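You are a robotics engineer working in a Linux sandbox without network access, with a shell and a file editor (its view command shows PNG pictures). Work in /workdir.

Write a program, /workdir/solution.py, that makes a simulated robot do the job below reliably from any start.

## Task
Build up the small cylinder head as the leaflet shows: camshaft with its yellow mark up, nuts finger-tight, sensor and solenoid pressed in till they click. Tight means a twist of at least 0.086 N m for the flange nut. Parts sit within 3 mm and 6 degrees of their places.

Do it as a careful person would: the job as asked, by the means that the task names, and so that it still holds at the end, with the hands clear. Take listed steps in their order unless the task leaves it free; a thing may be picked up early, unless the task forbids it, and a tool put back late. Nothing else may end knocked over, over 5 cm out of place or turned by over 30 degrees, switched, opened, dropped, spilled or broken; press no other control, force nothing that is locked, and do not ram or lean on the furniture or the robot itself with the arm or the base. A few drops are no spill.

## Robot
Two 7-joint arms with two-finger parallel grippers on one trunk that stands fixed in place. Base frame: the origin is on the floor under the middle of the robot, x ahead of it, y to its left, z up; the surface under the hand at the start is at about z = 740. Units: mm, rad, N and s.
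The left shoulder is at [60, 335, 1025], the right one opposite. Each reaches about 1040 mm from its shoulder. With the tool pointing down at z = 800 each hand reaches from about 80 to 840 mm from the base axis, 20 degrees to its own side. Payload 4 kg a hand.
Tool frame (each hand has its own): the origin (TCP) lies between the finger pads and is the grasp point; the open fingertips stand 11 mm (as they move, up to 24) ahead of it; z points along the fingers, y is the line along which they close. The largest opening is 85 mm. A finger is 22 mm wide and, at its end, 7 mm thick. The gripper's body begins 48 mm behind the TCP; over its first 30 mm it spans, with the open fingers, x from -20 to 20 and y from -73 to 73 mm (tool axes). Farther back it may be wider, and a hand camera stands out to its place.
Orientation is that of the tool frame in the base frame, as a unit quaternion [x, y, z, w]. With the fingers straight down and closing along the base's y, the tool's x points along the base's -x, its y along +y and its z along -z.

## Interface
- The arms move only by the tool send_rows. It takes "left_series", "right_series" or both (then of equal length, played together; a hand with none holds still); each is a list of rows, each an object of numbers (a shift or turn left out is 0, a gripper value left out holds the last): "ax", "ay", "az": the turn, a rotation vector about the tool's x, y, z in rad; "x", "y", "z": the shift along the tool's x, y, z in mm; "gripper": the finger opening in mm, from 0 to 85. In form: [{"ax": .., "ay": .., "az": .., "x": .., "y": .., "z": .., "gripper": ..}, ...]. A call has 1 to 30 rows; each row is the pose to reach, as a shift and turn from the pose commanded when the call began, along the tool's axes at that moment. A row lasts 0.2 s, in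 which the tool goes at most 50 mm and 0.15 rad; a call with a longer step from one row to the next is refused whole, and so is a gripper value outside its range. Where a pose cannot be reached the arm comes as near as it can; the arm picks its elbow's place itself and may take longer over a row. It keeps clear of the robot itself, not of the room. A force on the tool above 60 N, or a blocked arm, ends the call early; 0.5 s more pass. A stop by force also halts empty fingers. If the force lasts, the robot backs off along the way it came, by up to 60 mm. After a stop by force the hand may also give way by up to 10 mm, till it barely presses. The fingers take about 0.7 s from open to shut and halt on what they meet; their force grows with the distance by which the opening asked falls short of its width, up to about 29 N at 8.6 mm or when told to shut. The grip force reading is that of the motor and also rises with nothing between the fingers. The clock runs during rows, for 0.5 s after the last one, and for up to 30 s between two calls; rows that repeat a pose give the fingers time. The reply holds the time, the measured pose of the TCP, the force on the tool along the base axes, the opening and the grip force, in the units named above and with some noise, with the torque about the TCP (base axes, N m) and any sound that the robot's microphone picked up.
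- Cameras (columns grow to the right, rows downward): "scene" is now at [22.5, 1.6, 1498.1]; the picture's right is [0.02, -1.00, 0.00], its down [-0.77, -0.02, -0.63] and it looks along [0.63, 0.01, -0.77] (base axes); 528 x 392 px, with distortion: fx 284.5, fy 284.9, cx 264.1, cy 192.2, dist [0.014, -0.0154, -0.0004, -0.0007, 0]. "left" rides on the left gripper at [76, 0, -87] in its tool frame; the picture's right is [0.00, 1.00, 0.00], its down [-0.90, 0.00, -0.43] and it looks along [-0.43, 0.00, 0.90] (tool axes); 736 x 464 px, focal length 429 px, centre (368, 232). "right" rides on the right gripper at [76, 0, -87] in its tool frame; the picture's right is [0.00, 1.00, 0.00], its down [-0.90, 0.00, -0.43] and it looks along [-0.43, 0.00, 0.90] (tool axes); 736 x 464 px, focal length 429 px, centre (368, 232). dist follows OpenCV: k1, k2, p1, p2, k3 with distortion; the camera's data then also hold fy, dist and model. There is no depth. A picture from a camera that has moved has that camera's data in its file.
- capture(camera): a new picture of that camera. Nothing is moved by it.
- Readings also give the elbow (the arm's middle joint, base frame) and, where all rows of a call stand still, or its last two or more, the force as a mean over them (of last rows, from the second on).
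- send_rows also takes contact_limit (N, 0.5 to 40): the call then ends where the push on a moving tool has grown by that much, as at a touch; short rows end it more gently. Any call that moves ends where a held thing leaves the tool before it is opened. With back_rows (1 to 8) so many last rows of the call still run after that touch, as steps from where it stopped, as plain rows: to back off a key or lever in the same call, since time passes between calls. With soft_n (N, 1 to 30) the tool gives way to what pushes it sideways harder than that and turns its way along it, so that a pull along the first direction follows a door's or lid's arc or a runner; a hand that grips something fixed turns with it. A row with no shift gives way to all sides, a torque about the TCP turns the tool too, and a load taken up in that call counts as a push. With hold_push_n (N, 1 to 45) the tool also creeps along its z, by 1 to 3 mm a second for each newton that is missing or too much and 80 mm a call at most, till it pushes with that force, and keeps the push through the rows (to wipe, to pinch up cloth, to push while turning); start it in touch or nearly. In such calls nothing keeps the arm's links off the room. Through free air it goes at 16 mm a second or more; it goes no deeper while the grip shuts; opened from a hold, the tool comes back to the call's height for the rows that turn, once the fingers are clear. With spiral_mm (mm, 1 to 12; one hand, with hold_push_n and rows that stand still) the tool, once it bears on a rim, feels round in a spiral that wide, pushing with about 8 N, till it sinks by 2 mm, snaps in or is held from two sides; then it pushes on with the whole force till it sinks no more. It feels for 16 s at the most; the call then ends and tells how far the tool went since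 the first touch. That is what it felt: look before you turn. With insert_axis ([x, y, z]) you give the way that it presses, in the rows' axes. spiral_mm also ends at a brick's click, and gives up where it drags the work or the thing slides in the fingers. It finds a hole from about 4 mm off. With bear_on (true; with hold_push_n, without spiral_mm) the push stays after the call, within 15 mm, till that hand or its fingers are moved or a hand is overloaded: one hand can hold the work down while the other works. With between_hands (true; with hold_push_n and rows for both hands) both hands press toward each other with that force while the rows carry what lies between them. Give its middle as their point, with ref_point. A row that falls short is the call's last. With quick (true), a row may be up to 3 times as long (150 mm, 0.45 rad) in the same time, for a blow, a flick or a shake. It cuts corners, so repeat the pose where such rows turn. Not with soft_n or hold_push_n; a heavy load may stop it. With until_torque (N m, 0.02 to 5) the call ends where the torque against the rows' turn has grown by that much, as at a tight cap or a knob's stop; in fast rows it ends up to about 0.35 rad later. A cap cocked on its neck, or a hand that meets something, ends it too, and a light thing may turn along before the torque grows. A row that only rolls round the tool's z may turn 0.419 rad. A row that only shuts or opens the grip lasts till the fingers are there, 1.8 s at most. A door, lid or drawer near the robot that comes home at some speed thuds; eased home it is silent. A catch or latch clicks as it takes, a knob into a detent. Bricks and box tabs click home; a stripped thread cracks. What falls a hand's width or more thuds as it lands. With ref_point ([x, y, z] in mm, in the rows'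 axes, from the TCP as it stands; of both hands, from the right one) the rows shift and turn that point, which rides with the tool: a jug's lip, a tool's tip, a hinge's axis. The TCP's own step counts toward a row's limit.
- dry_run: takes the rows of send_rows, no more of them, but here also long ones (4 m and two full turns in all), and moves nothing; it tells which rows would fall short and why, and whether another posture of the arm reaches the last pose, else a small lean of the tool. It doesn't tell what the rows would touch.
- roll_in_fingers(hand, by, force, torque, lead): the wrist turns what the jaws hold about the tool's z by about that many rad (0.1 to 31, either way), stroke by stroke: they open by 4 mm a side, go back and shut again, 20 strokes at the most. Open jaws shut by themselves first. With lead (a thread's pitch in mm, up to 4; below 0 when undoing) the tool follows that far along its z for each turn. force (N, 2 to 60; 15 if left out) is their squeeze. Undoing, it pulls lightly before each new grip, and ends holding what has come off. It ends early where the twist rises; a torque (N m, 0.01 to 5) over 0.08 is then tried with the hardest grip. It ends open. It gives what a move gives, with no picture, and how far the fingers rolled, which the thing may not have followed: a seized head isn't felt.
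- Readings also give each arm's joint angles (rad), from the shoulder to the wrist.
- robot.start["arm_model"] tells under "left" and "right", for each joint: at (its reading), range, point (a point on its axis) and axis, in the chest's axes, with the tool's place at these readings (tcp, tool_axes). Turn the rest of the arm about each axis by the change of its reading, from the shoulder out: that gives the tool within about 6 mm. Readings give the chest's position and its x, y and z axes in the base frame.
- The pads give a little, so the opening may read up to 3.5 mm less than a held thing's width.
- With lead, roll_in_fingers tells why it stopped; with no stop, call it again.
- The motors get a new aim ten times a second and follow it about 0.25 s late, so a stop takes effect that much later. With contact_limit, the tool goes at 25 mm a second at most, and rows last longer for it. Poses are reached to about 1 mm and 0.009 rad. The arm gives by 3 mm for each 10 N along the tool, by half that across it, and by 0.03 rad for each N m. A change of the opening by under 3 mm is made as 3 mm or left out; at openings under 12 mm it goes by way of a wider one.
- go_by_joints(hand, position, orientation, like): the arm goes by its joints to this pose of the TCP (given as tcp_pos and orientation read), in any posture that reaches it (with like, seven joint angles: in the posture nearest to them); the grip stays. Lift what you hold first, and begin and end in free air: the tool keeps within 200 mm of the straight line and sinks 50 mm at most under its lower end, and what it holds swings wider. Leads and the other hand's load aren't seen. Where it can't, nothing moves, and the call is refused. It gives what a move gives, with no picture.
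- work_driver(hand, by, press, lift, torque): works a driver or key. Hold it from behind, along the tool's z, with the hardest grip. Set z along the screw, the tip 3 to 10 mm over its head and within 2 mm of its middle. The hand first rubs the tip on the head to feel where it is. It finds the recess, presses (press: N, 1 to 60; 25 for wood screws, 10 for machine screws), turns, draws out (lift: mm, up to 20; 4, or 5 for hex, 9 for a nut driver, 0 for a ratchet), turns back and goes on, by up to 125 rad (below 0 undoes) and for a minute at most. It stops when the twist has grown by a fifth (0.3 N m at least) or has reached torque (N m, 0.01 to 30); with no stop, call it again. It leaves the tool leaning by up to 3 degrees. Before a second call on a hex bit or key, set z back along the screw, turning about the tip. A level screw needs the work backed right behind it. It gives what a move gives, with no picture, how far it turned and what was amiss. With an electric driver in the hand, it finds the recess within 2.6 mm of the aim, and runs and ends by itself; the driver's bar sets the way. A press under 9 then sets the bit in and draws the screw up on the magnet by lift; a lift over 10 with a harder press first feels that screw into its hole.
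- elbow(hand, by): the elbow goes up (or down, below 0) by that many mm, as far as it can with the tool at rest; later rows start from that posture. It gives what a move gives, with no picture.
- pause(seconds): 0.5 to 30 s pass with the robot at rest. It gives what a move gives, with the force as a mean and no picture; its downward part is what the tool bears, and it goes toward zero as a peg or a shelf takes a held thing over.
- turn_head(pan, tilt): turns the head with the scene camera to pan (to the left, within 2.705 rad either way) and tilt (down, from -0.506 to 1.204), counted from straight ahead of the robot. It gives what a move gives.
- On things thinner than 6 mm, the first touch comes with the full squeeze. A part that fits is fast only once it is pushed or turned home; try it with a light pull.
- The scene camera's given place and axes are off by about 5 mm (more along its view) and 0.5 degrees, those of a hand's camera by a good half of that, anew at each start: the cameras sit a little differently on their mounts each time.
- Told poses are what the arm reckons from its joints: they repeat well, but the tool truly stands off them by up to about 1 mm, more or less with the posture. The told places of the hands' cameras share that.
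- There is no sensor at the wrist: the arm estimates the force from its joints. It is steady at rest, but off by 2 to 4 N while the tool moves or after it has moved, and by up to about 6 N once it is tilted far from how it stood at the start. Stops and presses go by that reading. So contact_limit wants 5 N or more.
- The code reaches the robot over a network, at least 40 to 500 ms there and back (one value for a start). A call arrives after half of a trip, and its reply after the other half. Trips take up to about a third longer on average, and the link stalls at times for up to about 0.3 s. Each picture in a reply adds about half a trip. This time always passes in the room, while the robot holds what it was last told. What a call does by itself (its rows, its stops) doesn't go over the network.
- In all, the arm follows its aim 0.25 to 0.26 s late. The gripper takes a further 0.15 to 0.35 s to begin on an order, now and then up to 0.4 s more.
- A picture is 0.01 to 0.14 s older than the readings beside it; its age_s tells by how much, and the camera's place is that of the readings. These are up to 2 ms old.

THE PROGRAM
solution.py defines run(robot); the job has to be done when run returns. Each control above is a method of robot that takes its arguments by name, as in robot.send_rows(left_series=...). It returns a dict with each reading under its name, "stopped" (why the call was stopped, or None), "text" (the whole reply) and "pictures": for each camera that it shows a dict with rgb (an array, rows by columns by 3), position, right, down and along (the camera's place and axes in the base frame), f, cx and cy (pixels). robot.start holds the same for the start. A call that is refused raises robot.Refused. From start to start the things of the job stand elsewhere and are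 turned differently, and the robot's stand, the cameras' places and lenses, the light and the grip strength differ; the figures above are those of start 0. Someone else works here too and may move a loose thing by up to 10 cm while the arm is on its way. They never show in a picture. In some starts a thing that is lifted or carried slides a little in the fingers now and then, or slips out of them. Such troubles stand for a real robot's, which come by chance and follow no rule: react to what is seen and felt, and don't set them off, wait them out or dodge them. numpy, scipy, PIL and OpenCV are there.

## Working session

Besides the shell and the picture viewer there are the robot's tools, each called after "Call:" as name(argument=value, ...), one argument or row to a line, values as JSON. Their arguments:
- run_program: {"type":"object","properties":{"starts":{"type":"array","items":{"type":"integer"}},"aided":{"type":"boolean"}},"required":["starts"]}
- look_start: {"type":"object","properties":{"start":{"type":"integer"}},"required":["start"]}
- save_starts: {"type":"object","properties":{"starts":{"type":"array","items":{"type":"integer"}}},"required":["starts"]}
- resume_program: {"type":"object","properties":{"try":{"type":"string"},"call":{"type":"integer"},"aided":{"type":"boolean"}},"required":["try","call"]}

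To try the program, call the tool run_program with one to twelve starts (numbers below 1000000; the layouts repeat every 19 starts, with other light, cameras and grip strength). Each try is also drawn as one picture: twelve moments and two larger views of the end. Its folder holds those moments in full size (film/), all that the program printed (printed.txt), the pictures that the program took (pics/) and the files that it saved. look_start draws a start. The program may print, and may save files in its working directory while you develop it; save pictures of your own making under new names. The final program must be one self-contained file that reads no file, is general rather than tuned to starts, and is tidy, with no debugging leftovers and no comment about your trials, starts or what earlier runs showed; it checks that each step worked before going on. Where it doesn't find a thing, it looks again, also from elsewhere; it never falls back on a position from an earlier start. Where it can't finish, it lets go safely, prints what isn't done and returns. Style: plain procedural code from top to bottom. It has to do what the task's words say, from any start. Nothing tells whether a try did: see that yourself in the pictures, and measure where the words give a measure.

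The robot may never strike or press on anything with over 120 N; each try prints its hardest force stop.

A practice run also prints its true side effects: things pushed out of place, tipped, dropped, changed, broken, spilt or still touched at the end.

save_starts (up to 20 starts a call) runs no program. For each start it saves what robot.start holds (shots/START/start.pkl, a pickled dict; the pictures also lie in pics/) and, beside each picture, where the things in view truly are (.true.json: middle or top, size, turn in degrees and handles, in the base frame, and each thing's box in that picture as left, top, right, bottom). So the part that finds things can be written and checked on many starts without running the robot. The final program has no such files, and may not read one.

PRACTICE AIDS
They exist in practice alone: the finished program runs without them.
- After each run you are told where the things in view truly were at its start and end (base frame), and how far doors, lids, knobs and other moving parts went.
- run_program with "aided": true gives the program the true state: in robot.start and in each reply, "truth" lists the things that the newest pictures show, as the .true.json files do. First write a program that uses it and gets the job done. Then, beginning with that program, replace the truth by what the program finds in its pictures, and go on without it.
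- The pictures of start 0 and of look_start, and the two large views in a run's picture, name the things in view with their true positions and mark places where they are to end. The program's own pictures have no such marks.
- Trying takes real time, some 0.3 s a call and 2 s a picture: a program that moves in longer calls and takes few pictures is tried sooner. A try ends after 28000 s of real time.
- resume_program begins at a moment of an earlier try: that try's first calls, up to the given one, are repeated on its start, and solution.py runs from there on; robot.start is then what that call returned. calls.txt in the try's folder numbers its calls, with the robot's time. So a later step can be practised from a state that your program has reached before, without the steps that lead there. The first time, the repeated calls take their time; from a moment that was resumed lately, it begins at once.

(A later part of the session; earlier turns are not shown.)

Call:
run_program(
  starts=[0],
  aided=true,
)

```text
start 0: the program ran to its end; ended at 37 s after 28 calls; force stops 0; side effects: none; picture: runs/003_start0/film.png
truly, at the start (base frame, mm): small cylinder head middle [582.0, 38.0, 804.0], turned 1.0 degrees; bucket tappet middle [604.0, -207.0, 752.0], turned -79.0 degrees; bucket tappet middle [508.0, -107.0, 752.0], turned -90.0 degrees; bucket tappet middle [559.0, -481.0, 752.0], turned -10.0 degrees; bucket tappet middle [449.0, -309.0, 752.0], turned -23.0 degrees; short camshaft middle [730.0, 272.0, 785.0], turned -99.0 degrees; camshaft bearing cap middle [609.0, 449.0, 750.0], turned 16.0 degrees; camshaft bearing cap middle [598.0, 325.0, 750.0], turned 151.0 degrees; flange nut middle [744.0, -150.0, 746.0], turned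 -52.0 degrees; flange nut middle [524.0, -268.0, 746.0], turned -171.0 degrees; flange nut middle [559.0, -178.0, 746.0], turned -172.0 degrees; flange nut middle [436.0, -177.0, 746.0], turned 21.0 degrees; cam sensor middle [813.0, -236.0, 752.0], turned 34.0 degrees; oil solenoid middle [572.0, -103.0, 752.0], turned -152.0 degrees; sensor stand middle [660.0, -241.0, 755.0], turned -99.0 degrees
truly, at the end (base frame, mm): small cylinder head middle [582.0, 38.0, 804.0], turned 1.0 degrees; bucket tappet middle [604.0, -207.0, 752.0], turned -79.0 degrees; bucket tappet middle [508.0, -107.0, 752.0], turned -90.0 degrees; bucket tappet middle [559.0, -481.0, 752.0], turned -10.0 degrees; bucket tappet middle [449.0, -309.0, 752.0], turned -23.0 degrees; short camshaft middle [730.0, 272.0, 785.0], turned -99.0 degrees; camshaft bearing cap middle [609.0, 449.0, 750.0], turned 16.0 degrees; camshaft bearing cap middle [598.0, 325.0, 750.0], turned 151.0 degrees; flange nut middle [744.0, -150.0, 746.0], turned -52.0 degrees; flange nut middle [524.0, -268.0, 746.0], turned -171.0 degrees; flange nut middle [559.0, -178.0, 746.0], turned -172.0 degrees; flange nut middle [436.0, -177.0, 746.0], turned 21.0 degrees; cam sensor middle [813.0, -236.0, 752.0], turned 34.0 degrees; oil solenoid middle [572.0, -103.0, 752.0], turned -152.0 degrees; camshaft rest middle [728.0, 257.0, 763.0], turned -99.0 degrees; sensor stand middle [660.0, -241.0, 755.0], turned -99.0 degrees
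0, -533.9, 1392.1]
left joints allow a turn about the tool's z of: [0.349, -5.76]
chest position: [0.3, 0.1, 1024.7]
chest axes: [[1.0, 0.0, -0.0001], [0.0, 1.0, 0.0], [0.0001, 0.0, 1.0]]
head pan, tilt: [0.021, 0.887]
move left [517.  38. 968.] err [-0.1  0.2  0.6] [0.    0.003 0.004] F [0.0, -0.7, 1.1] gap 85.2 stop None t 31.6 []
move left [582.   36.7 968.8] err [-26.3   0.5  -0.5] [-0.142 -0.137  0.622] F [-0.8, -0.7, 0.7] gap 85.2 stop None t 35.1 []
time: 35.1
left_tcp_pos: [555.7, 37.2, 968.3]
left_orientation: [0.443, 0.886, 0.098, -0.1]
left_force: [-0.8, -0.7, 0.7]
left_wrist_torque: [0.02, -0.22, -0.04]
left_finger_gap: 85.2
left_grip_force: 0.1
left_joint angles: [0.318, 1.166, -1.407, 0.707, 1.248, 2.049, 3.06]
left_elbow: [428.0, 220.2, 1196.1]
left hand out of reach, approached as far as the arm can: row 8 (row 8: joint 6, 7 at its end (1 is at the shoulder); short by 5.0 mm and 0.105 rad)
right_tcp_pos: [349.8, -350.0, 1059.7]
right_orientation: [-0.001, 1.0, 0.001, 0.0]
right_force: [0.0, 0.2, 0.0]
right_wrist_torque: [-0.02, 0.04, 0.07]
right_finger_gap: 85.2
right_grip_force: 0.1
right_joint angles: [-1.333, 0.527, -1.852, 1.824, 0.504, 1.489, 2.539]
right_elbow: [95.1, -533.8, 1392.2]
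left joints allow a turn about the tool's z of: [0.0, -6.283]
chest position: [0.2, 0.1, 1024.7]
chest axes: [[1.0, 0.0, 0.0], [0.0, 1.0, 0.0], [0.0, 0.0, 1.0]]
head pan, tilt: [0.021, 0.887]
move left [581.9 103.  968. ] err [-26.7 -62.    0.7] [0.268 0.002 0.606] F [-0.5, -0.8, 0.3] gap 85.2 stop None t 36.7 []
time: 36.7
left_tcp_pos: [555.2, 41.0, 968.7]
left_orientation: [0.458, 0.879, 0.093, -0.095]
left_force: [-0.5, -0.8, 0.3]
left_wrist_torque: [0.04, -0.11, -0.1]
left_finger_gap: 85.2
left_grip_force: 0.0
left_joint angles: [0.288, 1.176, -1.473, 0.752, 1.286, 2.053, 3.061]
left_elbow: [432.9, 230.9, 1192.0]
left hand out of reach, approached as far as the arm can: row 1 (row 1: joint 6, 7 at its end (1 is at the shoulder); short by 11.0 mm and 0.105 rad)
right_tcp_pos: [349.8, -350.1, 1059.7]
right_orientation: [-0.001, 1.0, 0.001, 0.0]
right_force: [0.1, 0.1, -0.3]
right_wrist_torque: [-0.01, 0.06, 0.08]
right_finger_gap: 85.2
right_grip_force: 0.0
right_joint angles: [-1.333, 0.527, -1.852, 1.824, 0.504, 1.491, 2.539]
right_elbow: [95.1, -533.8, 1392.2]
left joints allow a turn about the tool's z of: [0.0, -6.283]
chest position: [0.2, 0.1, 1024.7]
chest axes: [[1.0, 0.0, 0.0], [0.0, 1.0, 0.0], [0.0, 0.0, 1.0]]
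head pan, tilt: [0.021, 0.887]
```

```bash
cd /workdir/runs/003_start0; ls . pics film; cat calls.txt | head -40; head -c 9000 printed.txt
```

```text
.:
calls.txt
film
film.png
pics
printed.txt
solution.py

film:
00_0s.png
01_6s.png
02_6s.png
03_12s.png
04_17s.png
05_17s.png
06_24s.png
07_24s.png
08_32s.png
09_37s.png
10_37s.png
11_37s.png

pics:
000_left.json
000_left.png
000_right.json
000_right.png
000_scene.json
000_scene.png
003_left.json
003_left.png
006_left.json
006_left.png
008_left.json
008_left.png
010_left.json
010_left.png
013_left.json
013_left.png
016_left.json
016_left.png
018_left.json
018_left.png
020_left.json
020_left.png
023_left.json
023_left.png
026_left.json
026_left.png
029_left.json
029_left.png
031_left.json
031_left.png
034_left.json
034_left.png
1 1.3 s send_rows
2 4.4 s send_rows
3 4.8 s capture
4 6.3 s send_rows
5 6.6 s capture
6 8.4 s send_rows
7 8.7 s capture
8 10.2 s send_rows
9 10.6 s capture
10 12.1 s send_rows
11 12.4 s capture
12 17.3 s send_rows
13 17.7 s capture
14 19.6 s send_rows
15 19.9 s capture
16 22.0 s send_rows
17 22.3 s capture
18 24.4 s send_rows
19 24.7 s capture
20 27.6 s send_rows
21 29.0 s send_rows
22 29.3 s capture
23 31.6 s send_rows
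24 31.9 s capture
25 35.1 s send_rows
26 35.5 s capture
27 36.7 s send_rows
28 37.0 s capture
dict_keys(['stopped', 'text', 'time', 'left_tcp_pos', 'left_orientation', 'left_force', 'left_wrist_torque', 'left_finger_gap', 'left_grip_force', 'left_joint angles', 'left_elbow', 'right_tcp_pos', 'right_orientation', 'right_force', 'right_wrist_torque', 'right_finger_gap', 'right_grip_force', 'right_joint angles', 'right_elbow', 'chest position', 'chest axes', 'head pan, tilt', 'truth', 'pictures', 'arm_model'])
[{'name': 'small cylinder head', 'centre': [582.0, 38.0, 804.0], 'size': [224.0, 132.0, 127.0], 'yaw': 1.0, 'tilt': 0, 'foot_top_z': [740.0, 867.0]}, {'name': 'bucket tappet', 'centre': [604.0, -207.0, 752.0], 'size': [30.0, 30.0, 24.0], 'yaw': -79.0, 'tilt': 0, 'foot_top_z': [740.0, 764.0]}, {'name': 'bucket tappet', 'centre': [508.0, -107.0, 752.0], 'size': [30.0, 30.0, 24.0], 'yaw': -90.0, 'tilt': 0, 'foot_top_z': [740.0, 764.0]}, {'name': 'bucket tappet', 'centre': [559.0, -481.0, 752.0], 'size': [30.0, 30.0, 24.0], 'yaw': -10.0, 'tilt': 0, 'foot_top_z': [740.0, 764.0]}, {'name': 'bucket tappet', 'centre': [449.0, -309.0, 752.0], 'size': [30.0, 30.0, 24.0], 'yaw': -23.0, 'tilt': 0, 'foot_top_z': [740.0, 764.0]}, {'name': 'short camshaft', 'centre': [730.0, 272.0, 785.0], 'size': [230.0, 45.0, 42.0], 'yaw': -99.0, 'tilt': 0, 'foot_top_z': [764.0, 806.0], 'handles': [[728.0, 257.0, 785.0]]}, {'name': 'camshaft bearing cap', 'centre': [609.0, 449.0, 750.0], 'size': [18.0, 66.0, 20.0], 'yaw': 16.0, 'tilt': 0, 'foot_top_z': [740.0, 760.0]}, {'name': 'camshaft bearing cap', 'centre': [598.0, 325.0, 750.0], 'size': [18.0, 66.0, 20.0], 'yaw': 151.0, 'tilt': 0, 'foot_top_z': [740.0, 760.0]}, {'name': 'flange nut', 'centre': [744.0, -150.0, 746.0], 'size': [17.0, 15.0, 12.0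], 'yaw': -52.0, 'tilt': 0, 'foot_top_z': [740.0, 752.0]}, {'name': 'flange nut', 'centre': [524.0, -268.0, 746.0], 'size': [17.0, 15.0, 12.0], 'yaw': -171.0, 'tilt': 0, 'foot_top_z': [740.0, 752.0]}, {'name': 'flange nut', 'centre': [559.0, -178.0, 746.0], 'size': [17.0, 15.0, 12.0], 'yaw': -172.0, 'tilt': 0, 'foot_top_z': [740.0, 752.0]}, {'name': 'flange nut', 'centre': [436.0, -177.0, 746.0], 'size': [17.0, 15.0, 12.0], 'yaw': 21.0, 'tilt': 0, 'foot_top_z': [740.0, 752.0]}, {'name': 'cam sensor', 'centre': [813.0, -236.0, 752.0], 'size': [25.0, 25.0, 56.0], 'yaw': 34.0, 'tilt': 93, 'foot_top_z': [737.0, 767.0]}, {'name': 'oil solenoid', 'centre': [572.0, -103.0, 752.0], 'size': [25.0, 25.0, 68.0], 'yaw': -152.0, 'tilt': 92, 'foot_top_z': [734.0, 771.0]}, {'name': 'sensor stand', 'centre': [660.0, -241.0, 755.0], 'size': [120.0, 50.0, 31.0], 'yaw': -99.0, 'tilt': 0, 'foot_top_z': [740.0, 771.0]}]
['Refused', 'start']
move right [ 350 -350 1060] err [-0.6 -0.6 -0.5] [ 0.002 -0.004  0.002] F [0.4, 1.3, -1.7] gap 85.2 stop None t 1.3 []
move left [ 719.7  -10.  1068. ] err [-7.2  3.4 -1. ] [-0.002  0.001  0.002] F [0.4, 1.6, 0.8] gap 85.2 stop None t 4.4 []
time: 4.4
left_tcp_pos: [712.5, -6.6, 1067.0]
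left_orientation: [-0.001, 0.988, -0.001, 0.152]
left_force: [0.4, 1.6, 0.8]
left_wrist_torque: [-0.18, 0.05, -0.09]
left_finger_gap: 85.2
left_grip_force: 0.2
left_joint angles: [0.534, 1.086, -0.384, 0.038, 0.536, 1.756, 2.641]
left_elbow: [382.0, 146.1, 1223.2]
left hand out of reach, approached as far as the arm can: row 8 (row 8: joint 4 at its end (1 is at the shoulder); short by 8.0 mm and 0.0 rad)
right_tcp_pos: [349.9, -350.2, 1059.8]
right_orientation: [-0.001, 1.0, 0.001, 0.0]
right_force: [0.8, -0.7, -1.2]
right_wrist_torque: [0.23, 0.16, 0.01]
right_finger_gap: 85.2
right_grip_force: 0.2
right_joint angles: [-1.333, 0.525, -1.852, 1.824, 0.504, 1.489, 2.539]
right_elbow: [95.0, -532.9, 1392.2]
left joints allow a turn about the tool's z of: [0.349, -5.585]
chest position: [0.2, 0.1, 1024.7]
chest axes: [[1.0, 0.0, 0.0], [0.0, 1.0, 0.0], [0.0, 0.0, 1.0]]
head pan, tilt: [0.021, 0.887]
time: 4.4
left_tcp_pos: [712.5, -6.6, 1067.0]
left_orientation: [-0.001, 0.988, -0.001, 0.152]
left_force: [0.4, 1.6, 0.8]
left_wrist_torque: [-0.18, 0.05, -0.09]
left_finger_gap: 85.2
left_grip_force: 0.2
left_joint angles: [0.534, 1.086, -0.384, 0.038, 0.536, 1.756, 2.641]
left_elbow: [382.0, 146.1, 1223.2]
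left hand out of reach, approached as far as the arm can: row 8 (row 8: joint 4 at its end (1 is at the shoulder); short by 8.0 mm and 0.0 rad)
right_tcp_pos: [349.9, -350.2, 1059.8]
right_orientation: [-0.001, 1.0, 0.001, 0.0]
right_force: [0.8, -0.7, -1.2]
right_wrist_torque: [0.23, 0.16, 0.01]
right_finger_gap: 85.2
right_grip_force: 0.2
right_joint angles: [-1.333, 0.525, -1.852, 1.824, 0.504, 1.489, 2.539]
right_elbow: [95.0, -532.9, 1392.2]
left joints allow a turn about the tool's z of: [0.349, -5.585]
chest position: [0.2, 0.1, 1024.7]
chest axes: [[1.0, 0.0, 0.0], [0.0, 1.0, 0.0], [0.0, 0.0, 1.0]]
head pan, tilt: [0.021, 0.887]
[{'name': 'small cylinder head', 'centre': [582.0, 38.0, 804.0], 'size': [224.0, 132.0, 127.0], 'yaw': 1.0, 'tilt': 0, 'foot_top_z': [740.0, 867.0]}, {'name': 'bucket tappet', 'centre': [604.0, -207.0, 752.0], 'size': [30.0, 30.0, 24.0], 'yaw': -79.0, 'tilt': 0, 'foot_top_z': [740.0, 764.0]}, {'name': 'bucket tappet', 'centre': [508.0, -107.0, 752.0], 'size': [30.0, 30.0, 24.0], 'yaw': -90.0, 'tilt': 0, 'foot_top_z': [740.0, 764.0]}, {'name': 'bucket tappet', 'centre': [559.0, -481.0, 752.0], 'size': [30.0, 30.0, 24.0], 'yaw': -10.0, 'tilt': 0, 'foot_top_z': [740.0, 764.0]}, {'name': 'bucket tappet', 'centre': [449.0, -309.0, 752.0], 'size': [30.0, 30.0, 24.0], 'yaw': -23.0, 'tilt': 0, 'foot_top_z': [740.0, 764.0]}, {'name': 'short camshaft', 'centre': [730.0, 272.0, 785.0], 'size': [230.0, 45.0, 42.0], 'yaw': -99.0, 'tilt': 0, 'foot_top_z': [764.0, 806.0], 'handles': [[728.0, 257.0, 785.0]]}, {'name': 'camshaft bearing cap', 'centre': [609.0, 449.0, 750.0], 'size': [18.0, 66.0, 20.0], 'yaw': 16.0, 'tilt': 0, 'foot_top_z': [740.0, 760.0]}, {'name': 'camshaft bearing cap', 'centre': [598.0, 325.0, 750.0], 'size': [18.0, 66.0, 20.0], 'yaw':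 151.0, 'tilt': 0, 'foot_top_z': [740.0, 760.0]}, {'name': 'flange nut', 'centre': [744.0, -150.0, 746.0], 'size': [17.0, 15.0, 12.0], 'yaw': -52.0, 'tilt': 0, 'foot_top_z': [740.0, 752.0]}, {'name': 'flange nut', 'centre': [524.0, -268.0, 746.0], 'size': [17.0, 15.0, 12.0], 'yaw': -171.0, 'tilt': 0, 'foot_top_z': [740.0, 752.0]}, {'name': 'flange nut', 'centre': [559.0, -178.0, 746.0], 'size': [17.0, 15.0, 12.0], 'yaw': -172.0, 'tilt': 0, 'foot_top_z': [740.0, 752.0]}, {'name': 'flange nut', 'centre': [436.0, -177.0, 746.0], 'size': [17.0, 15.0, 12.0], 'yaw': 21.0, 'tilt': 0, 'foot_top_z': [740.0, 752.0]}, {'name': 'cam sensor', 'centre': [813.0, -236.0, 752.0], 'size': [25.0, 25.0, 56.0], 'yaw': 34.0, 'tilt': 93, 'foot_top_z': [737.0, 767.0]}, {'name': 'oil solenoid', 'centre': [572.0, -103.0, 752.0], 'size': [25.0, 25.0, 68.0], 'yaw': -152.0, 'tilt': 92, 'foot_top_z': [734.0, 771.0]}, {'name': 'leaflet', 'centre': [936.0, 3.0, 849.0], 'size': [420.0, 254.0, 218.0], 'yaw': -101.0, 'tilt': 0, 'foot_top_z': [740.0, 958.0]}, {'name': 'sensor stand', 'centre': [660.0, -241.0, 755.0], 'size': [120.0, 50.0, 31.0], 'yaw': -99.0, 'tilt': 0, 'foot_top_z': [740.0, 771.0]}]
taken
dict_keys(['stopped', 'text', 'taken', 'truth', 'pictures'])
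[{'name': 'leaflet', 'centre': [936.0, 3.0, 849.0], 'size': [420.0, 254.0, 218.0], 'yaw': -101.0, 'tilt': 0, 'foot_top_z': [740.0, 958.0]}]
move left [965.6 150.1 966.4] err [-245.1 -149.5   96.8] [-0.006 -0.05   0.186] F [-0.2, 0.3, 0.9] gap 85.2 stop None t 6.3 []
time: 6.3
left_tcp_pos: [720.5, 0.6, 1063.2]
left_orientation: [0.003, 0.988, -0.001, 0.153]
left_force: [-0.2, 0.3, 0.9]
left_wrist_torque: [-0.08, 0.04, -0.09]
left_finger_gap: 85.2
left_grip_force: 0.1
left_joint angles: [0.52, 1.098, -0.386, 0.021, 0.534, 1.752, 2.667]
left_elbow: [387.0, 149.2, 1219.0]
left hand out of reach, approached as far as the arm can: row 1 (row 1: joint 4 at its end (1 is at the shoulder); short by 34.0 mm and 0.017 rad)
right_tcp_pos: [349.8, -350.0, 1059.7]
right_orientation: [-0.001, 1.0, 0.001, 0.0]
right_force: [1.1, -0.4, -1.2]
right_wrist_torque: [0.17, 0.19, 0.01]
right_finger_gap: 85.2
right_grip_force: 0.1
right_joint angles: [-1.333, 0.527, -1.852, 1.824, 0.504, 1.489, 2.539]
right_elbow: [95.0, -532.9, 1392.2]
left joints allow a turn about the tool's z of: [0.349, -5.585]
chest position: [0.2, 0.1, 1024.7]
chest axes: [[1.0, 0.0, 0.0], [0.0, 1.0, 0.0], [0.0, 0.0, 1.0]]
head pan, tilt: [0.021, 0.887]
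move left [946.5  51.9 966.4] err [-218.2  -48.7   91.9] [-0.008 -0.058  0.176] F [0.1, 0.6, 1.3] gap 85.2 stop None t 8.4 []
time: 8.4
left_tcp_pos: [728.3, 3.2, 1058.3]
left_orientation: [0.008, 0.988, -0.002, 0.157]
left_force: [0.1, 0.6, 1.3]
left_wrist_torque: [-0.03, 0.01, -0.16]
left_finger_gap: 85.2
left_grip_force: 0.1
left_joint angles: [0.508, 1.098, -0.386, 0.042, 0.531, 1.723, 2.677]
left_elbow: [388.9, 153.0, 1218.0]
left hand out of reach, approached as far as the arm can: row 1 (row 1: joint 4 at its end (1 is at the shoulder); short by 33.0 mm and 0.0
```

```bash
cd /workdir/runs/003_start0; python3 -c "
import cv2,numpy as np,glob
fs=sorted(glob.glob('pics/0*_left.png'))[1:]
ims=[cv2.imread(f) for f in fs]
ims=[cv2.putText(cv2.resize(i,None,fx=.66,fy=.66),f[5:8],(5,25),0,1,(0,255,0),2) for i,f in zip(ims,fs)]
while len(ims)%3: ims.append(ims[0]*0)
cv2.imwrite('/tmp/m.png',np.vstack([np.hstack(ims[r:r+3]) for r in range(0,len(ims),3)]))
"
```

```text
(no output)
```

View /tmp/m.png

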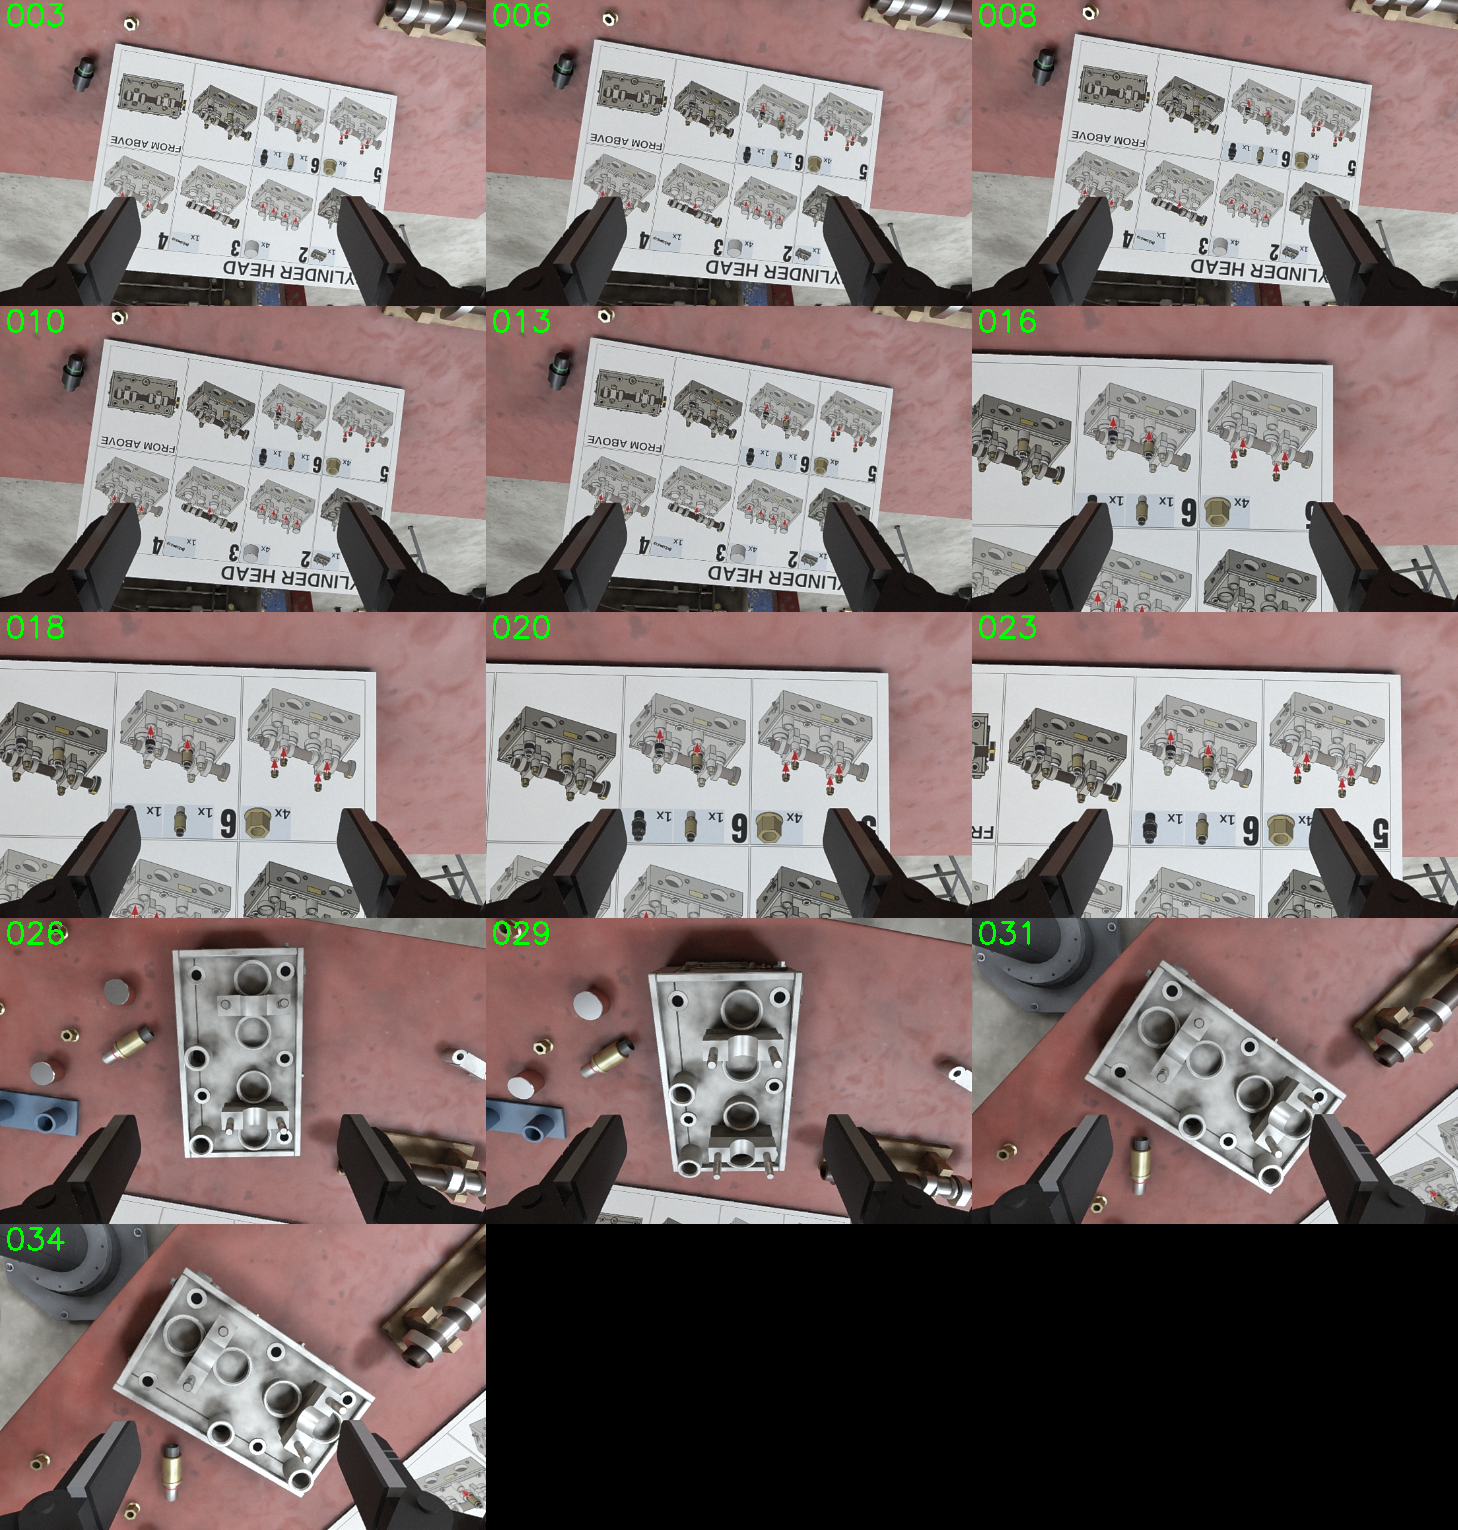

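```bash
cd /workdir/runs/003_start0; python3 -c "
import cv2,numpy as np,glob
a=cv2.imread('pics/010_left.png')[::-1,::-1]; b=cv2.imread('pics/020_left.png')[::-1,::-1]
cv2.imwrite('/tmp/a.png',cv2.resize(a[20:430,110:640],None,fx=3,fy=3,interpolation=cv2.INTER_CUBIC))
cv2.imwrite('/tmp/b.png',cv2.resize(b[100:400,120:736],None,fx=2.7,fy=2.7,interpolation=cv2.INTER_CUBIC))
c=cv2.imread('pics/026_left.png')
cv2.imwrite('/tmp/c.png',cv2.resize(c[20:400,0:520],None,fx=3,fy=3,interpolation=cv2.INTER_CUBIC))
"
```

```text
(no output)
```

View /tmp/a.png

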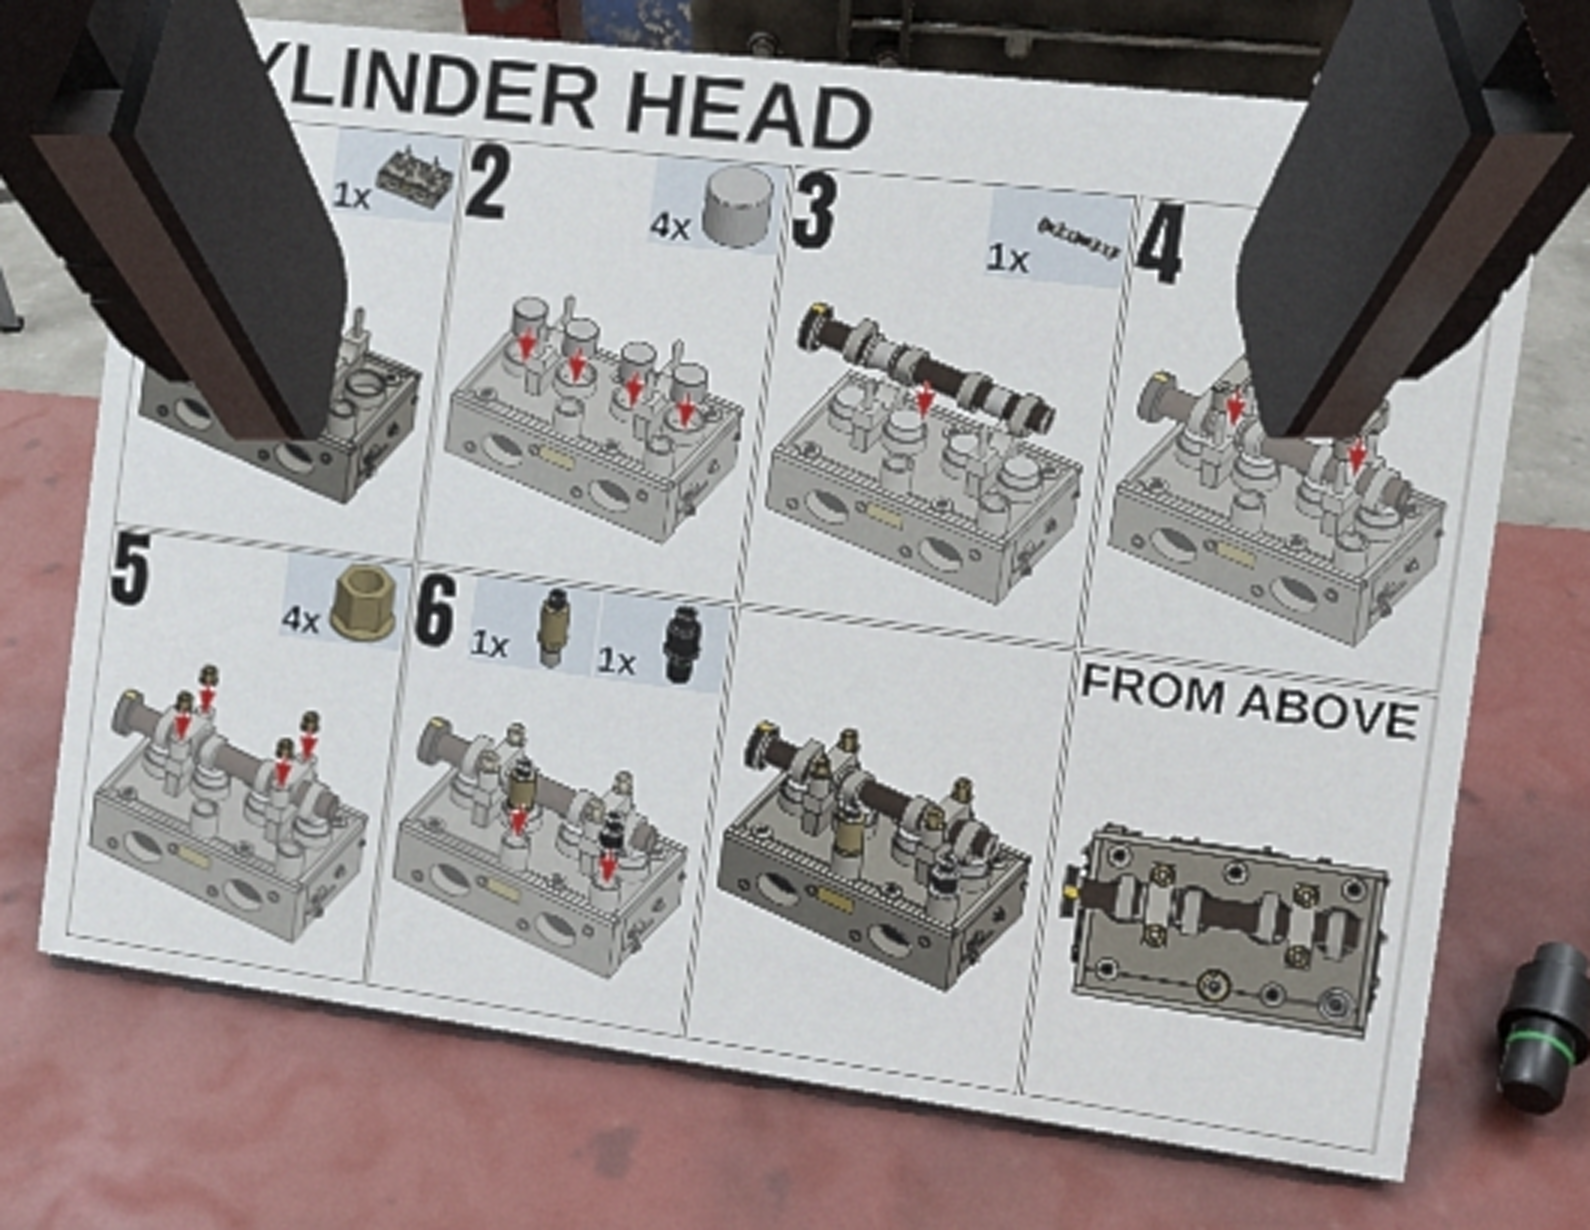

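View /tmp/b.png

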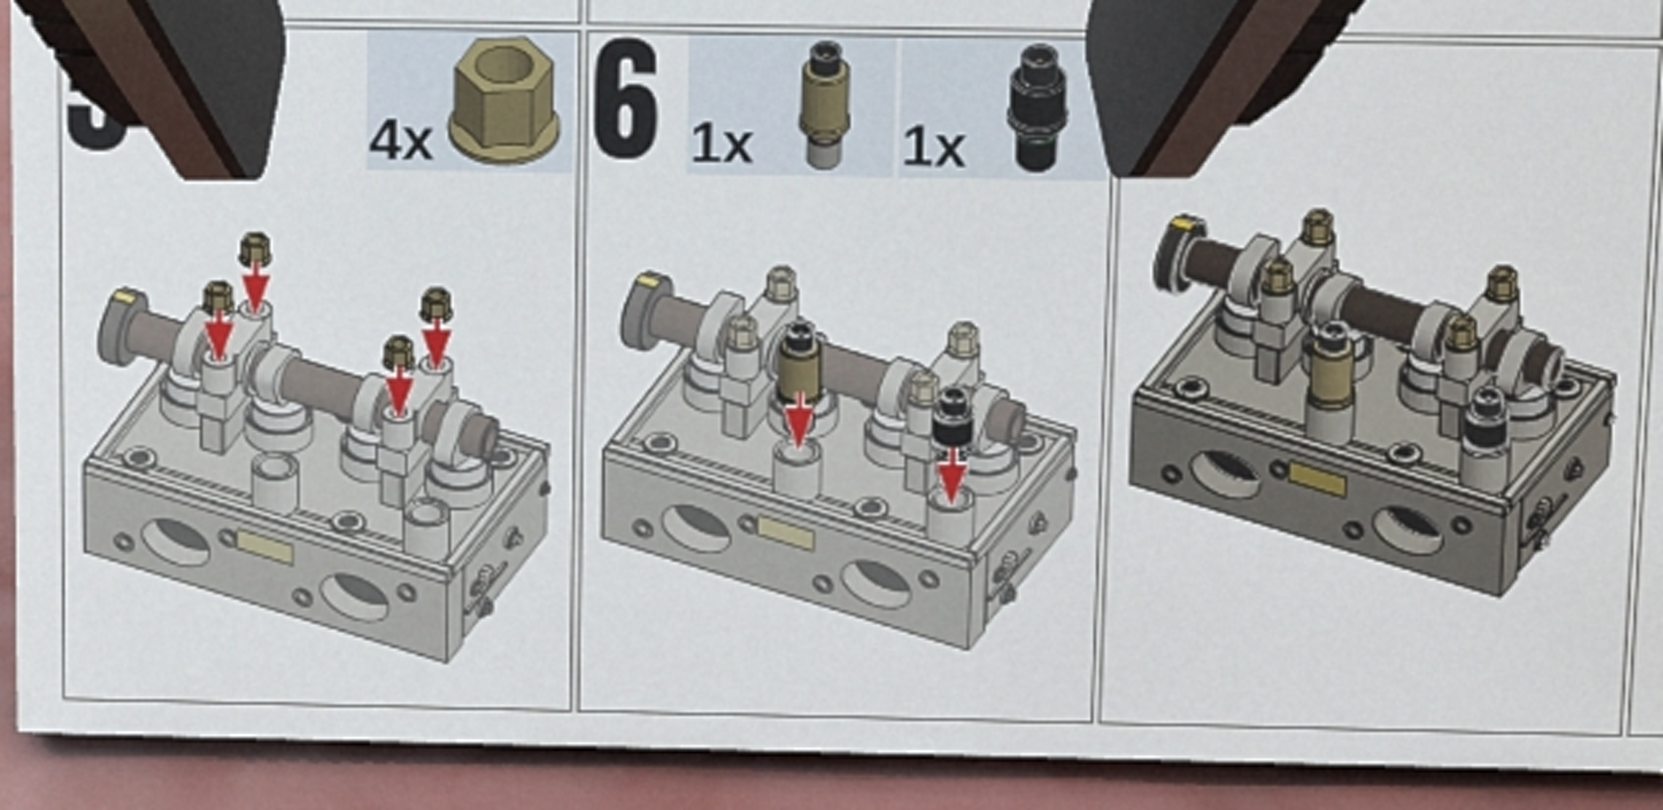

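View /tmp/c.png

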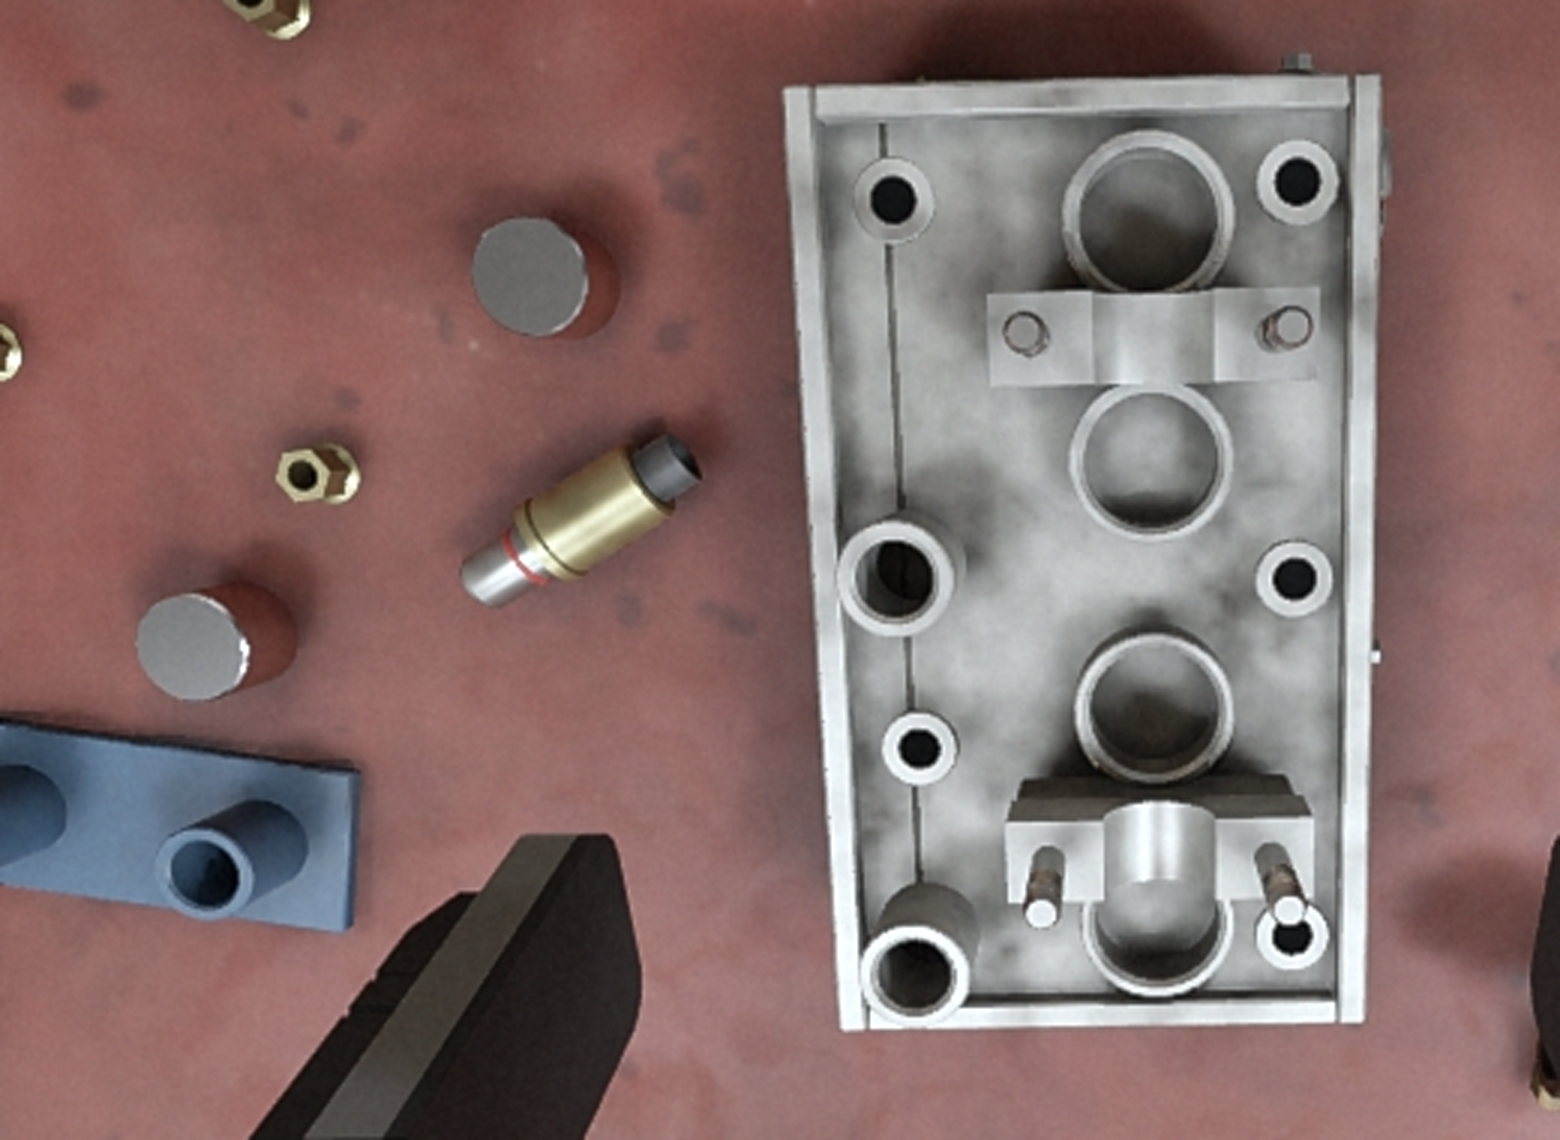

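```bash
cd /workdir/dev; cat > base1.py <<'E'
import numpy as np, cv2, pickle, time
from scipy.spatial.transform import Rotation as Rot
CMD={}; ANG={}
SH={'left':np.array([60,335,1025.]),'right':np.array([60,-335,1025.])}
CAMP=np.array([76.,0,-87]); CT=np.arctan2(0.4289,0.9033)
def pose(r,h): return np.array(r[h+'_tcp_pos'],float), Rot.from_quat(r[h+'_orientation']).as_matrix()
def ori(yaw,tilt=0): return Rot.from_euler('ZY',[yaw,-tilt]).as_matrix()@np.diag([-1.,1,-1])
def init(robot):
    for h in('left','right'): CMD[h]=pose(robot.start,h); ANG[h]=(0.,0.)
def brief(r,h):
    return f"p={r[h+'_tcp_pos']} F={r[h+'_force']} T={r[h+'_wrist_torque']} gap={r[h+'_finger_gap']} gf={r[h+'_grip_force']} stop={r['stopped']} t={r['time']}"
STD=('time','left_tcp','left_ori','left_force','left_wrist','left_finger','left_grip','left_joint a','left_elbow','right_tcp','right_ori','right_force','right_wrist','right_finger','right_grip','right_joint a','right_elbow','chest','head pan','left joints allow','right joints allow')
def extra(r): return ' | '.join(l for l in r['text'].split('\n') if not l.startswith(STD))
def row(h,p,R,grip=None):
    p0,R0=CMD[h]; d=R0.T@(p-p0); a=Rot.from_matrix(R0.T@R).as_rotvec()
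    r={k:float(v) for k,v in zip(('x','y','z','ax','ay','az'),(*d,*a))}
    if grip is not None: r['gripper']=float(grip)
    return r
def move(robot,h,p,yaw=None,tilt=None,step=45,grip=None,hold=0,**kw):
    p=np.array(p,float); p0=CMD[h][0]; y0,t0=ANG[h]
    yaw=y0 if yaw is None else yaw; tilt=t0 if tilt is None else tilt
    n=max(1,int(np.ceil(max(np.linalg.norm(p-p0)/step,np.hypot(yaw-y0,tilt-t0)/0.135))))
    path=[(p0+(p-p0)*i/n,y0+(yaw-y0)*i/n,t0+(tilt-t0)*i/n) for i in range(1,n+1)]
    path+=[path[-1]]*hold
    m=30 if abs(yaw-y0)<2.8 else 20
    for k in range(0,len(path),m):
        part=path[k:k+m]
        r=robot.send_rows(**{h+'_series':[row(h,a,ori(b,c),grip) for a,b,c in part]},**kw)
        CMD[h]=(part[-1][0],ori(*part[-1][1:])); ANG[h]=part[-1][1:]
        q,Q=pose(r,h)
        if r['stopped'] or 'out of reach' in r['text']: CMD[h]=(q,Q); break
    e=np.array(r[h+'_elbow']); w=q-309.5*Q[:,2]
    print('move',h,np.round(p,1),round(yaw,2),round(tilt,2),'err',np.round(q-p,1),np.round(Rot.from_matrix(Q@ori(yaw,tilt).T).as_rotvec(),3),brief(r,h),'J',r[h+'_joint angles'],'E',r[h+'_elbow'],extra(r))
    return r
def view(robot,h,target,dist,yaw,pitch):
    R=ori(yaw,pitch-CT); al=R@np.array([-0.4289,0,0.9033])
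    p=np.array(target,float)-al*dist-R@CAMP
    if abs(yaw-ANG[h][0])>0.5 or np.linalg.norm(p-CMD[h][0])>100:
        z=max(p[2],CMD[h][0][2],930)
        if CMD[h][0][2]<z-1: move(robot,h,[*CMD[h][0][:2],z])
        move(robot,h,[*p[:2],z],yaw,pitch-CT)
    move(robot,h,p,yaw,pitch-CT,hold=2)
    return robot.capture(camera=h)
def thing(r,name): return [t for t in r['truth'] if t['name']==name]
E
cat > ex2.py <<'E'
def run(robot):
    init(robot); t0=time.time(); pi=np.pi
    move(robot,'right',[380,-400,1060],-pi/2)
    H=[582,38,825]
    for yaw,pitch,d in ((0.3,0.6,260),(pi/2,0.0,240),(pi/2,0.55,240),(3*pi/4,0,240),(pi,0,240),(pi,0.3,240),(5*pi/4,0,240),(3*pi/2,0,240),(3*pi/2,0.6,240)):
        view(robot,'left',H,d,yaw,pitch)
    C=[730,272,785]
    for yaw,pitch,d in ((3*pi/2,0.45,230),(pi,0,230),(pi/2,0.3,230),(0.2,0.9,250)):
        view(robot,'left',C,d,yaw,pitch)
    for yaw,pitch,d in ((0.5,0.9,170),(pi/2,0.7,170),(pi,0,170)):
        view(robot,'left',[598,325,750],d,yaw,pitch)
    move(robot,'left',[400,400,1000],pi/2,0)
    for yaw,pitch,d in ((-pi,0,170),(-pi/2,0.6,170),(-0.3,0.8,170)):
        view(robot,'right',[560,-170,750],d,yaw,pitch)
    for yaw,pitch,d in ((-0.3,0.8,190),(-pi,0,190)):
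        view(robot,'right',[660,-241,760],d,yaw,pitch)
    view(robot,'right',[813,-236,752],190,-pi,0)
    move(robot,'right',[450,-300,900],-pi,0)
    for g in (85,60,40,30,20,10,0):
        move(robot,'right',[450,-300,900],grip=g,hold=4); robot.capture(camera='right')
    print('real',time.time()-t0)
E
cat base1.py ex2.py > ../solution.py
```

```text
(no output)
```

Call:
run_program(
  starts=[0],
)

```text
start 0: the program ran to its end; ended at 149 s after 93 calls; force stops 0; side effects: none; picture: runs/004_start0/film.png
truly, at the start (base frame, mm): small cylinder head middle [582.0, 38.0, 804.0], turned 1.0 degrees; bucket tappet middle [604.0, -207.0, 752.0], turned -79.0 degrees; bucket tappet middle [508.0, -107.0, 752.0], turned -90.0 degrees; bucket tappet middle [559.0, -481.0, 752.0], turned -10.0 degrees; bucket tappet middle [449.0, -309.0, 752.0], turned -23.0 degrees; short camshaft middle [730.0, 272.0, 785.0], turned -99.0 degrees; camshaft bearing cap middle [609.0, 449.0, 750.0], turned 16.0 degrees; camshaft bearing cap middle [598.0, 325.0, 750.0], turned 151.0 degrees; flange nut middle [744.0, -150.0, 746.0], turned -52.0 degrees; flange nut middle [524.0, -268.0, 746.0], turned -171.0 degrees; flange nut middle [559.0, -178.0, 746.0], turned -172.0 degrees; flange nut middle [436.0, -177.0, 746.0], turned 21.0 degrees; cam sensor middle [813.0, -236.0, 752.0], turned 34.0 degrees; oil solenoid middle [572.0, -103.0, 752.0], turned -152.0 degrees; sensor stand middle [660.0, -241.0, 755.0], turned -99.0 degrees
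truly, at the end (base frame, mm): small cylinder head middle [582.0, 38.0, 804.0], turned 1.0 degrees; bucket tappet middle [604.0, -207.0, 752.0], turned -79.0 degrees; bucket tappet middle [508.0, -107.0, 752.0], turned -90.0 degrees; bucket tappet middle [559.0, -481.0, 752.0], turned -10.0 degrees; bucket tappet middle [449.0, -309.0, 752.0], turned -23.0 degrees; short camshaft middle [730.0, 272.0, 785.0], turned -99.0 degrees; camshaft bearing cap middle [609.0, 449.0, 750.0], turned 16.0 degrees; camshaft bearing cap middle [598.0, 325.0, 750.0], turned 151.0 degrees; flange nut middle [744.0, -150.0, 746.0], turned -52.0 degrees; flange nut middle [524.0, -268.0, 746.0], turned -171.0 degrees; flange nut middle [559.0, -178.0, 746.0], turned -172.0 degrees; flange nut middle [436.0, -177.0, 746.0], turned 21.0 degrees; cam sensor middle [813.0, -236.0, 752.0], turned 34.0 degrees; oil solenoid middle [572.0, -103.0, 752.0], turned -152.0 degrees; sensor stand middle [660.0, -241.0, 755.0], turned -99.0 degrees; camshaft rest middle [728.0, 257.0, 763.0], turned -99.0 degrees
29.6 J [-0.445, 0.473, -0.717, 1.904, 0.396, 0.899, -0.466] E [227.0, -416.9, 1400.8] 
move right [ 450. -300.  900.] -3.14 0.0 err [ 0.  -0.3 -0.3] [ 0.    -0.004  0.002] p=[450.0, -300.3, 899.7] F=[0.4, 0.4, 0.1] T=[0.02, 0.15, -0.04] gap=85.2 gf=0.0 stop=None t=131.4 J [-0.443, 0.478, -0.717, 1.899, 0.394, 0.906, -0.464] E [228.0, -417.9, 1400.2] left_mean force: [-0.62, -0.11, 1.45] | right_mean force: [0.47, 0.42, 0.12]
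move right [ 450. -300.  900.] -3.14 0.0 err [ 0.1 -0.3 -0.2] [ 0.    -0.004  0.002] p=[450.1, -300.3, 899.8] F=[0.5, 0.4, 0.2] T=[0.01, 0.15, -0.04] gap=60.5 gf=0.1 stop=None t=134.2 J [-0.443, 0.478, -0.717, 1.899, 0.394, 0.906, -0.464] E [228.0, -417.9, 1400.2] left_mean force: [-0.62, -0.13, 1.41] | right_mean force: [0.45, 0.46, 0.15]
move right [ 450. -300.  900.] -3.14 0.0 err [ 0.1 -0.3 -0.2] [ 0.    -0.004  0.002] p=[450.1, -300.3, 899.8] F=[0.5, 0.5, 0.2] T=[0.01, 0.16, -0.03] gap=40.3 gf=0.0 stop=None t=137.2 J [-0.443, 0.478, -0.717, 1.899, 0.394, 0.906, -0.464] E [228.0, -417.9, 1400.2] left_mean force: [-0.62, -0.12, 1.44] | right_mean force: [0.49, 0.44, 0.2]
move right [ 450. -300.  900.] -3.14 0.0 err [ 0.1 -0.3 -0.2] [ 0.    -0.004  0.002] p=[450.1, -300.3, 899.8] F=[0.4, 0.5, 0.2] T=[0.01, 0.15, -0.04] gap=30.5 gf=0.2 stop=None t=139.9 J [-0.443, 0.478, -0.717, 1.899, 0.394, 0.906, -0.464] E [228.0, -417.9, 1400.2] left_mean force: [-0.63, -0.14, 1.44] | right_mean force: [0.45, 0.47, 0.2]
move right [ 450. -300.  900.] -3.14 0.0 err [ 0.1 -0.3 -0.2] [ 0.    -0.004  0.002] p=[450.1, -300.3, 899.8] F=[0.4, 0.5, 0.2] T=[0.02, 0.14, -0.04] gap=20.4 gf=0.1 stop=None t=142.7 J [-0.443, 0.478, -0.717, 1.899, 0.394, 0.906, -0.464] E [228.0, -417.9, 1400.2] left_mean force: [-0.64, -0.12, 1.49] | right_mean force: [0.44, 0.48, 0.21]
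move right [ 450. -300.  900.] -3.14 0.0 err [ 0.1 -0.3 -0.2] [ 0.    -0.004  0.002] p=[450.1, -300.3, 899.8] F=[0.5, 0.4, 0.2] T=[0.03, 0.15, -0.04] gap=10.3 gf=0.1 stop=None t=145.5 J [-0.443, 0.478, -0.717, 1.899, 0.394, 0.906, -0.464] E [228.0, -417.9, 1400.2] left_mean force: [-0.64, -0.11, 1.47] | right_mean force: [0.47, 0.46, 0.16]
move right [ 450. -300.  900.] -3.14 0.0 err [ 0.1 -0.3 -0.2] [ 0.    -0.004  0.002] p=[450.1, -300.3, 899.8] F=[0.5, 0.5, 0.1] T=[0.02, 0.15, -0.04] gap=0.0 gf=21.7 stop=None t=148.2 J [-0.443, 0.478, -0.717, 1.899, 0.394, 0.906, -0.464] E [228.0, -417.9, 1400.2] left_mean force: [-0.67, -0.1, 1.45] | right_mean force: [0.47, 0.45, 0.13]
real 80.2565245628357
```

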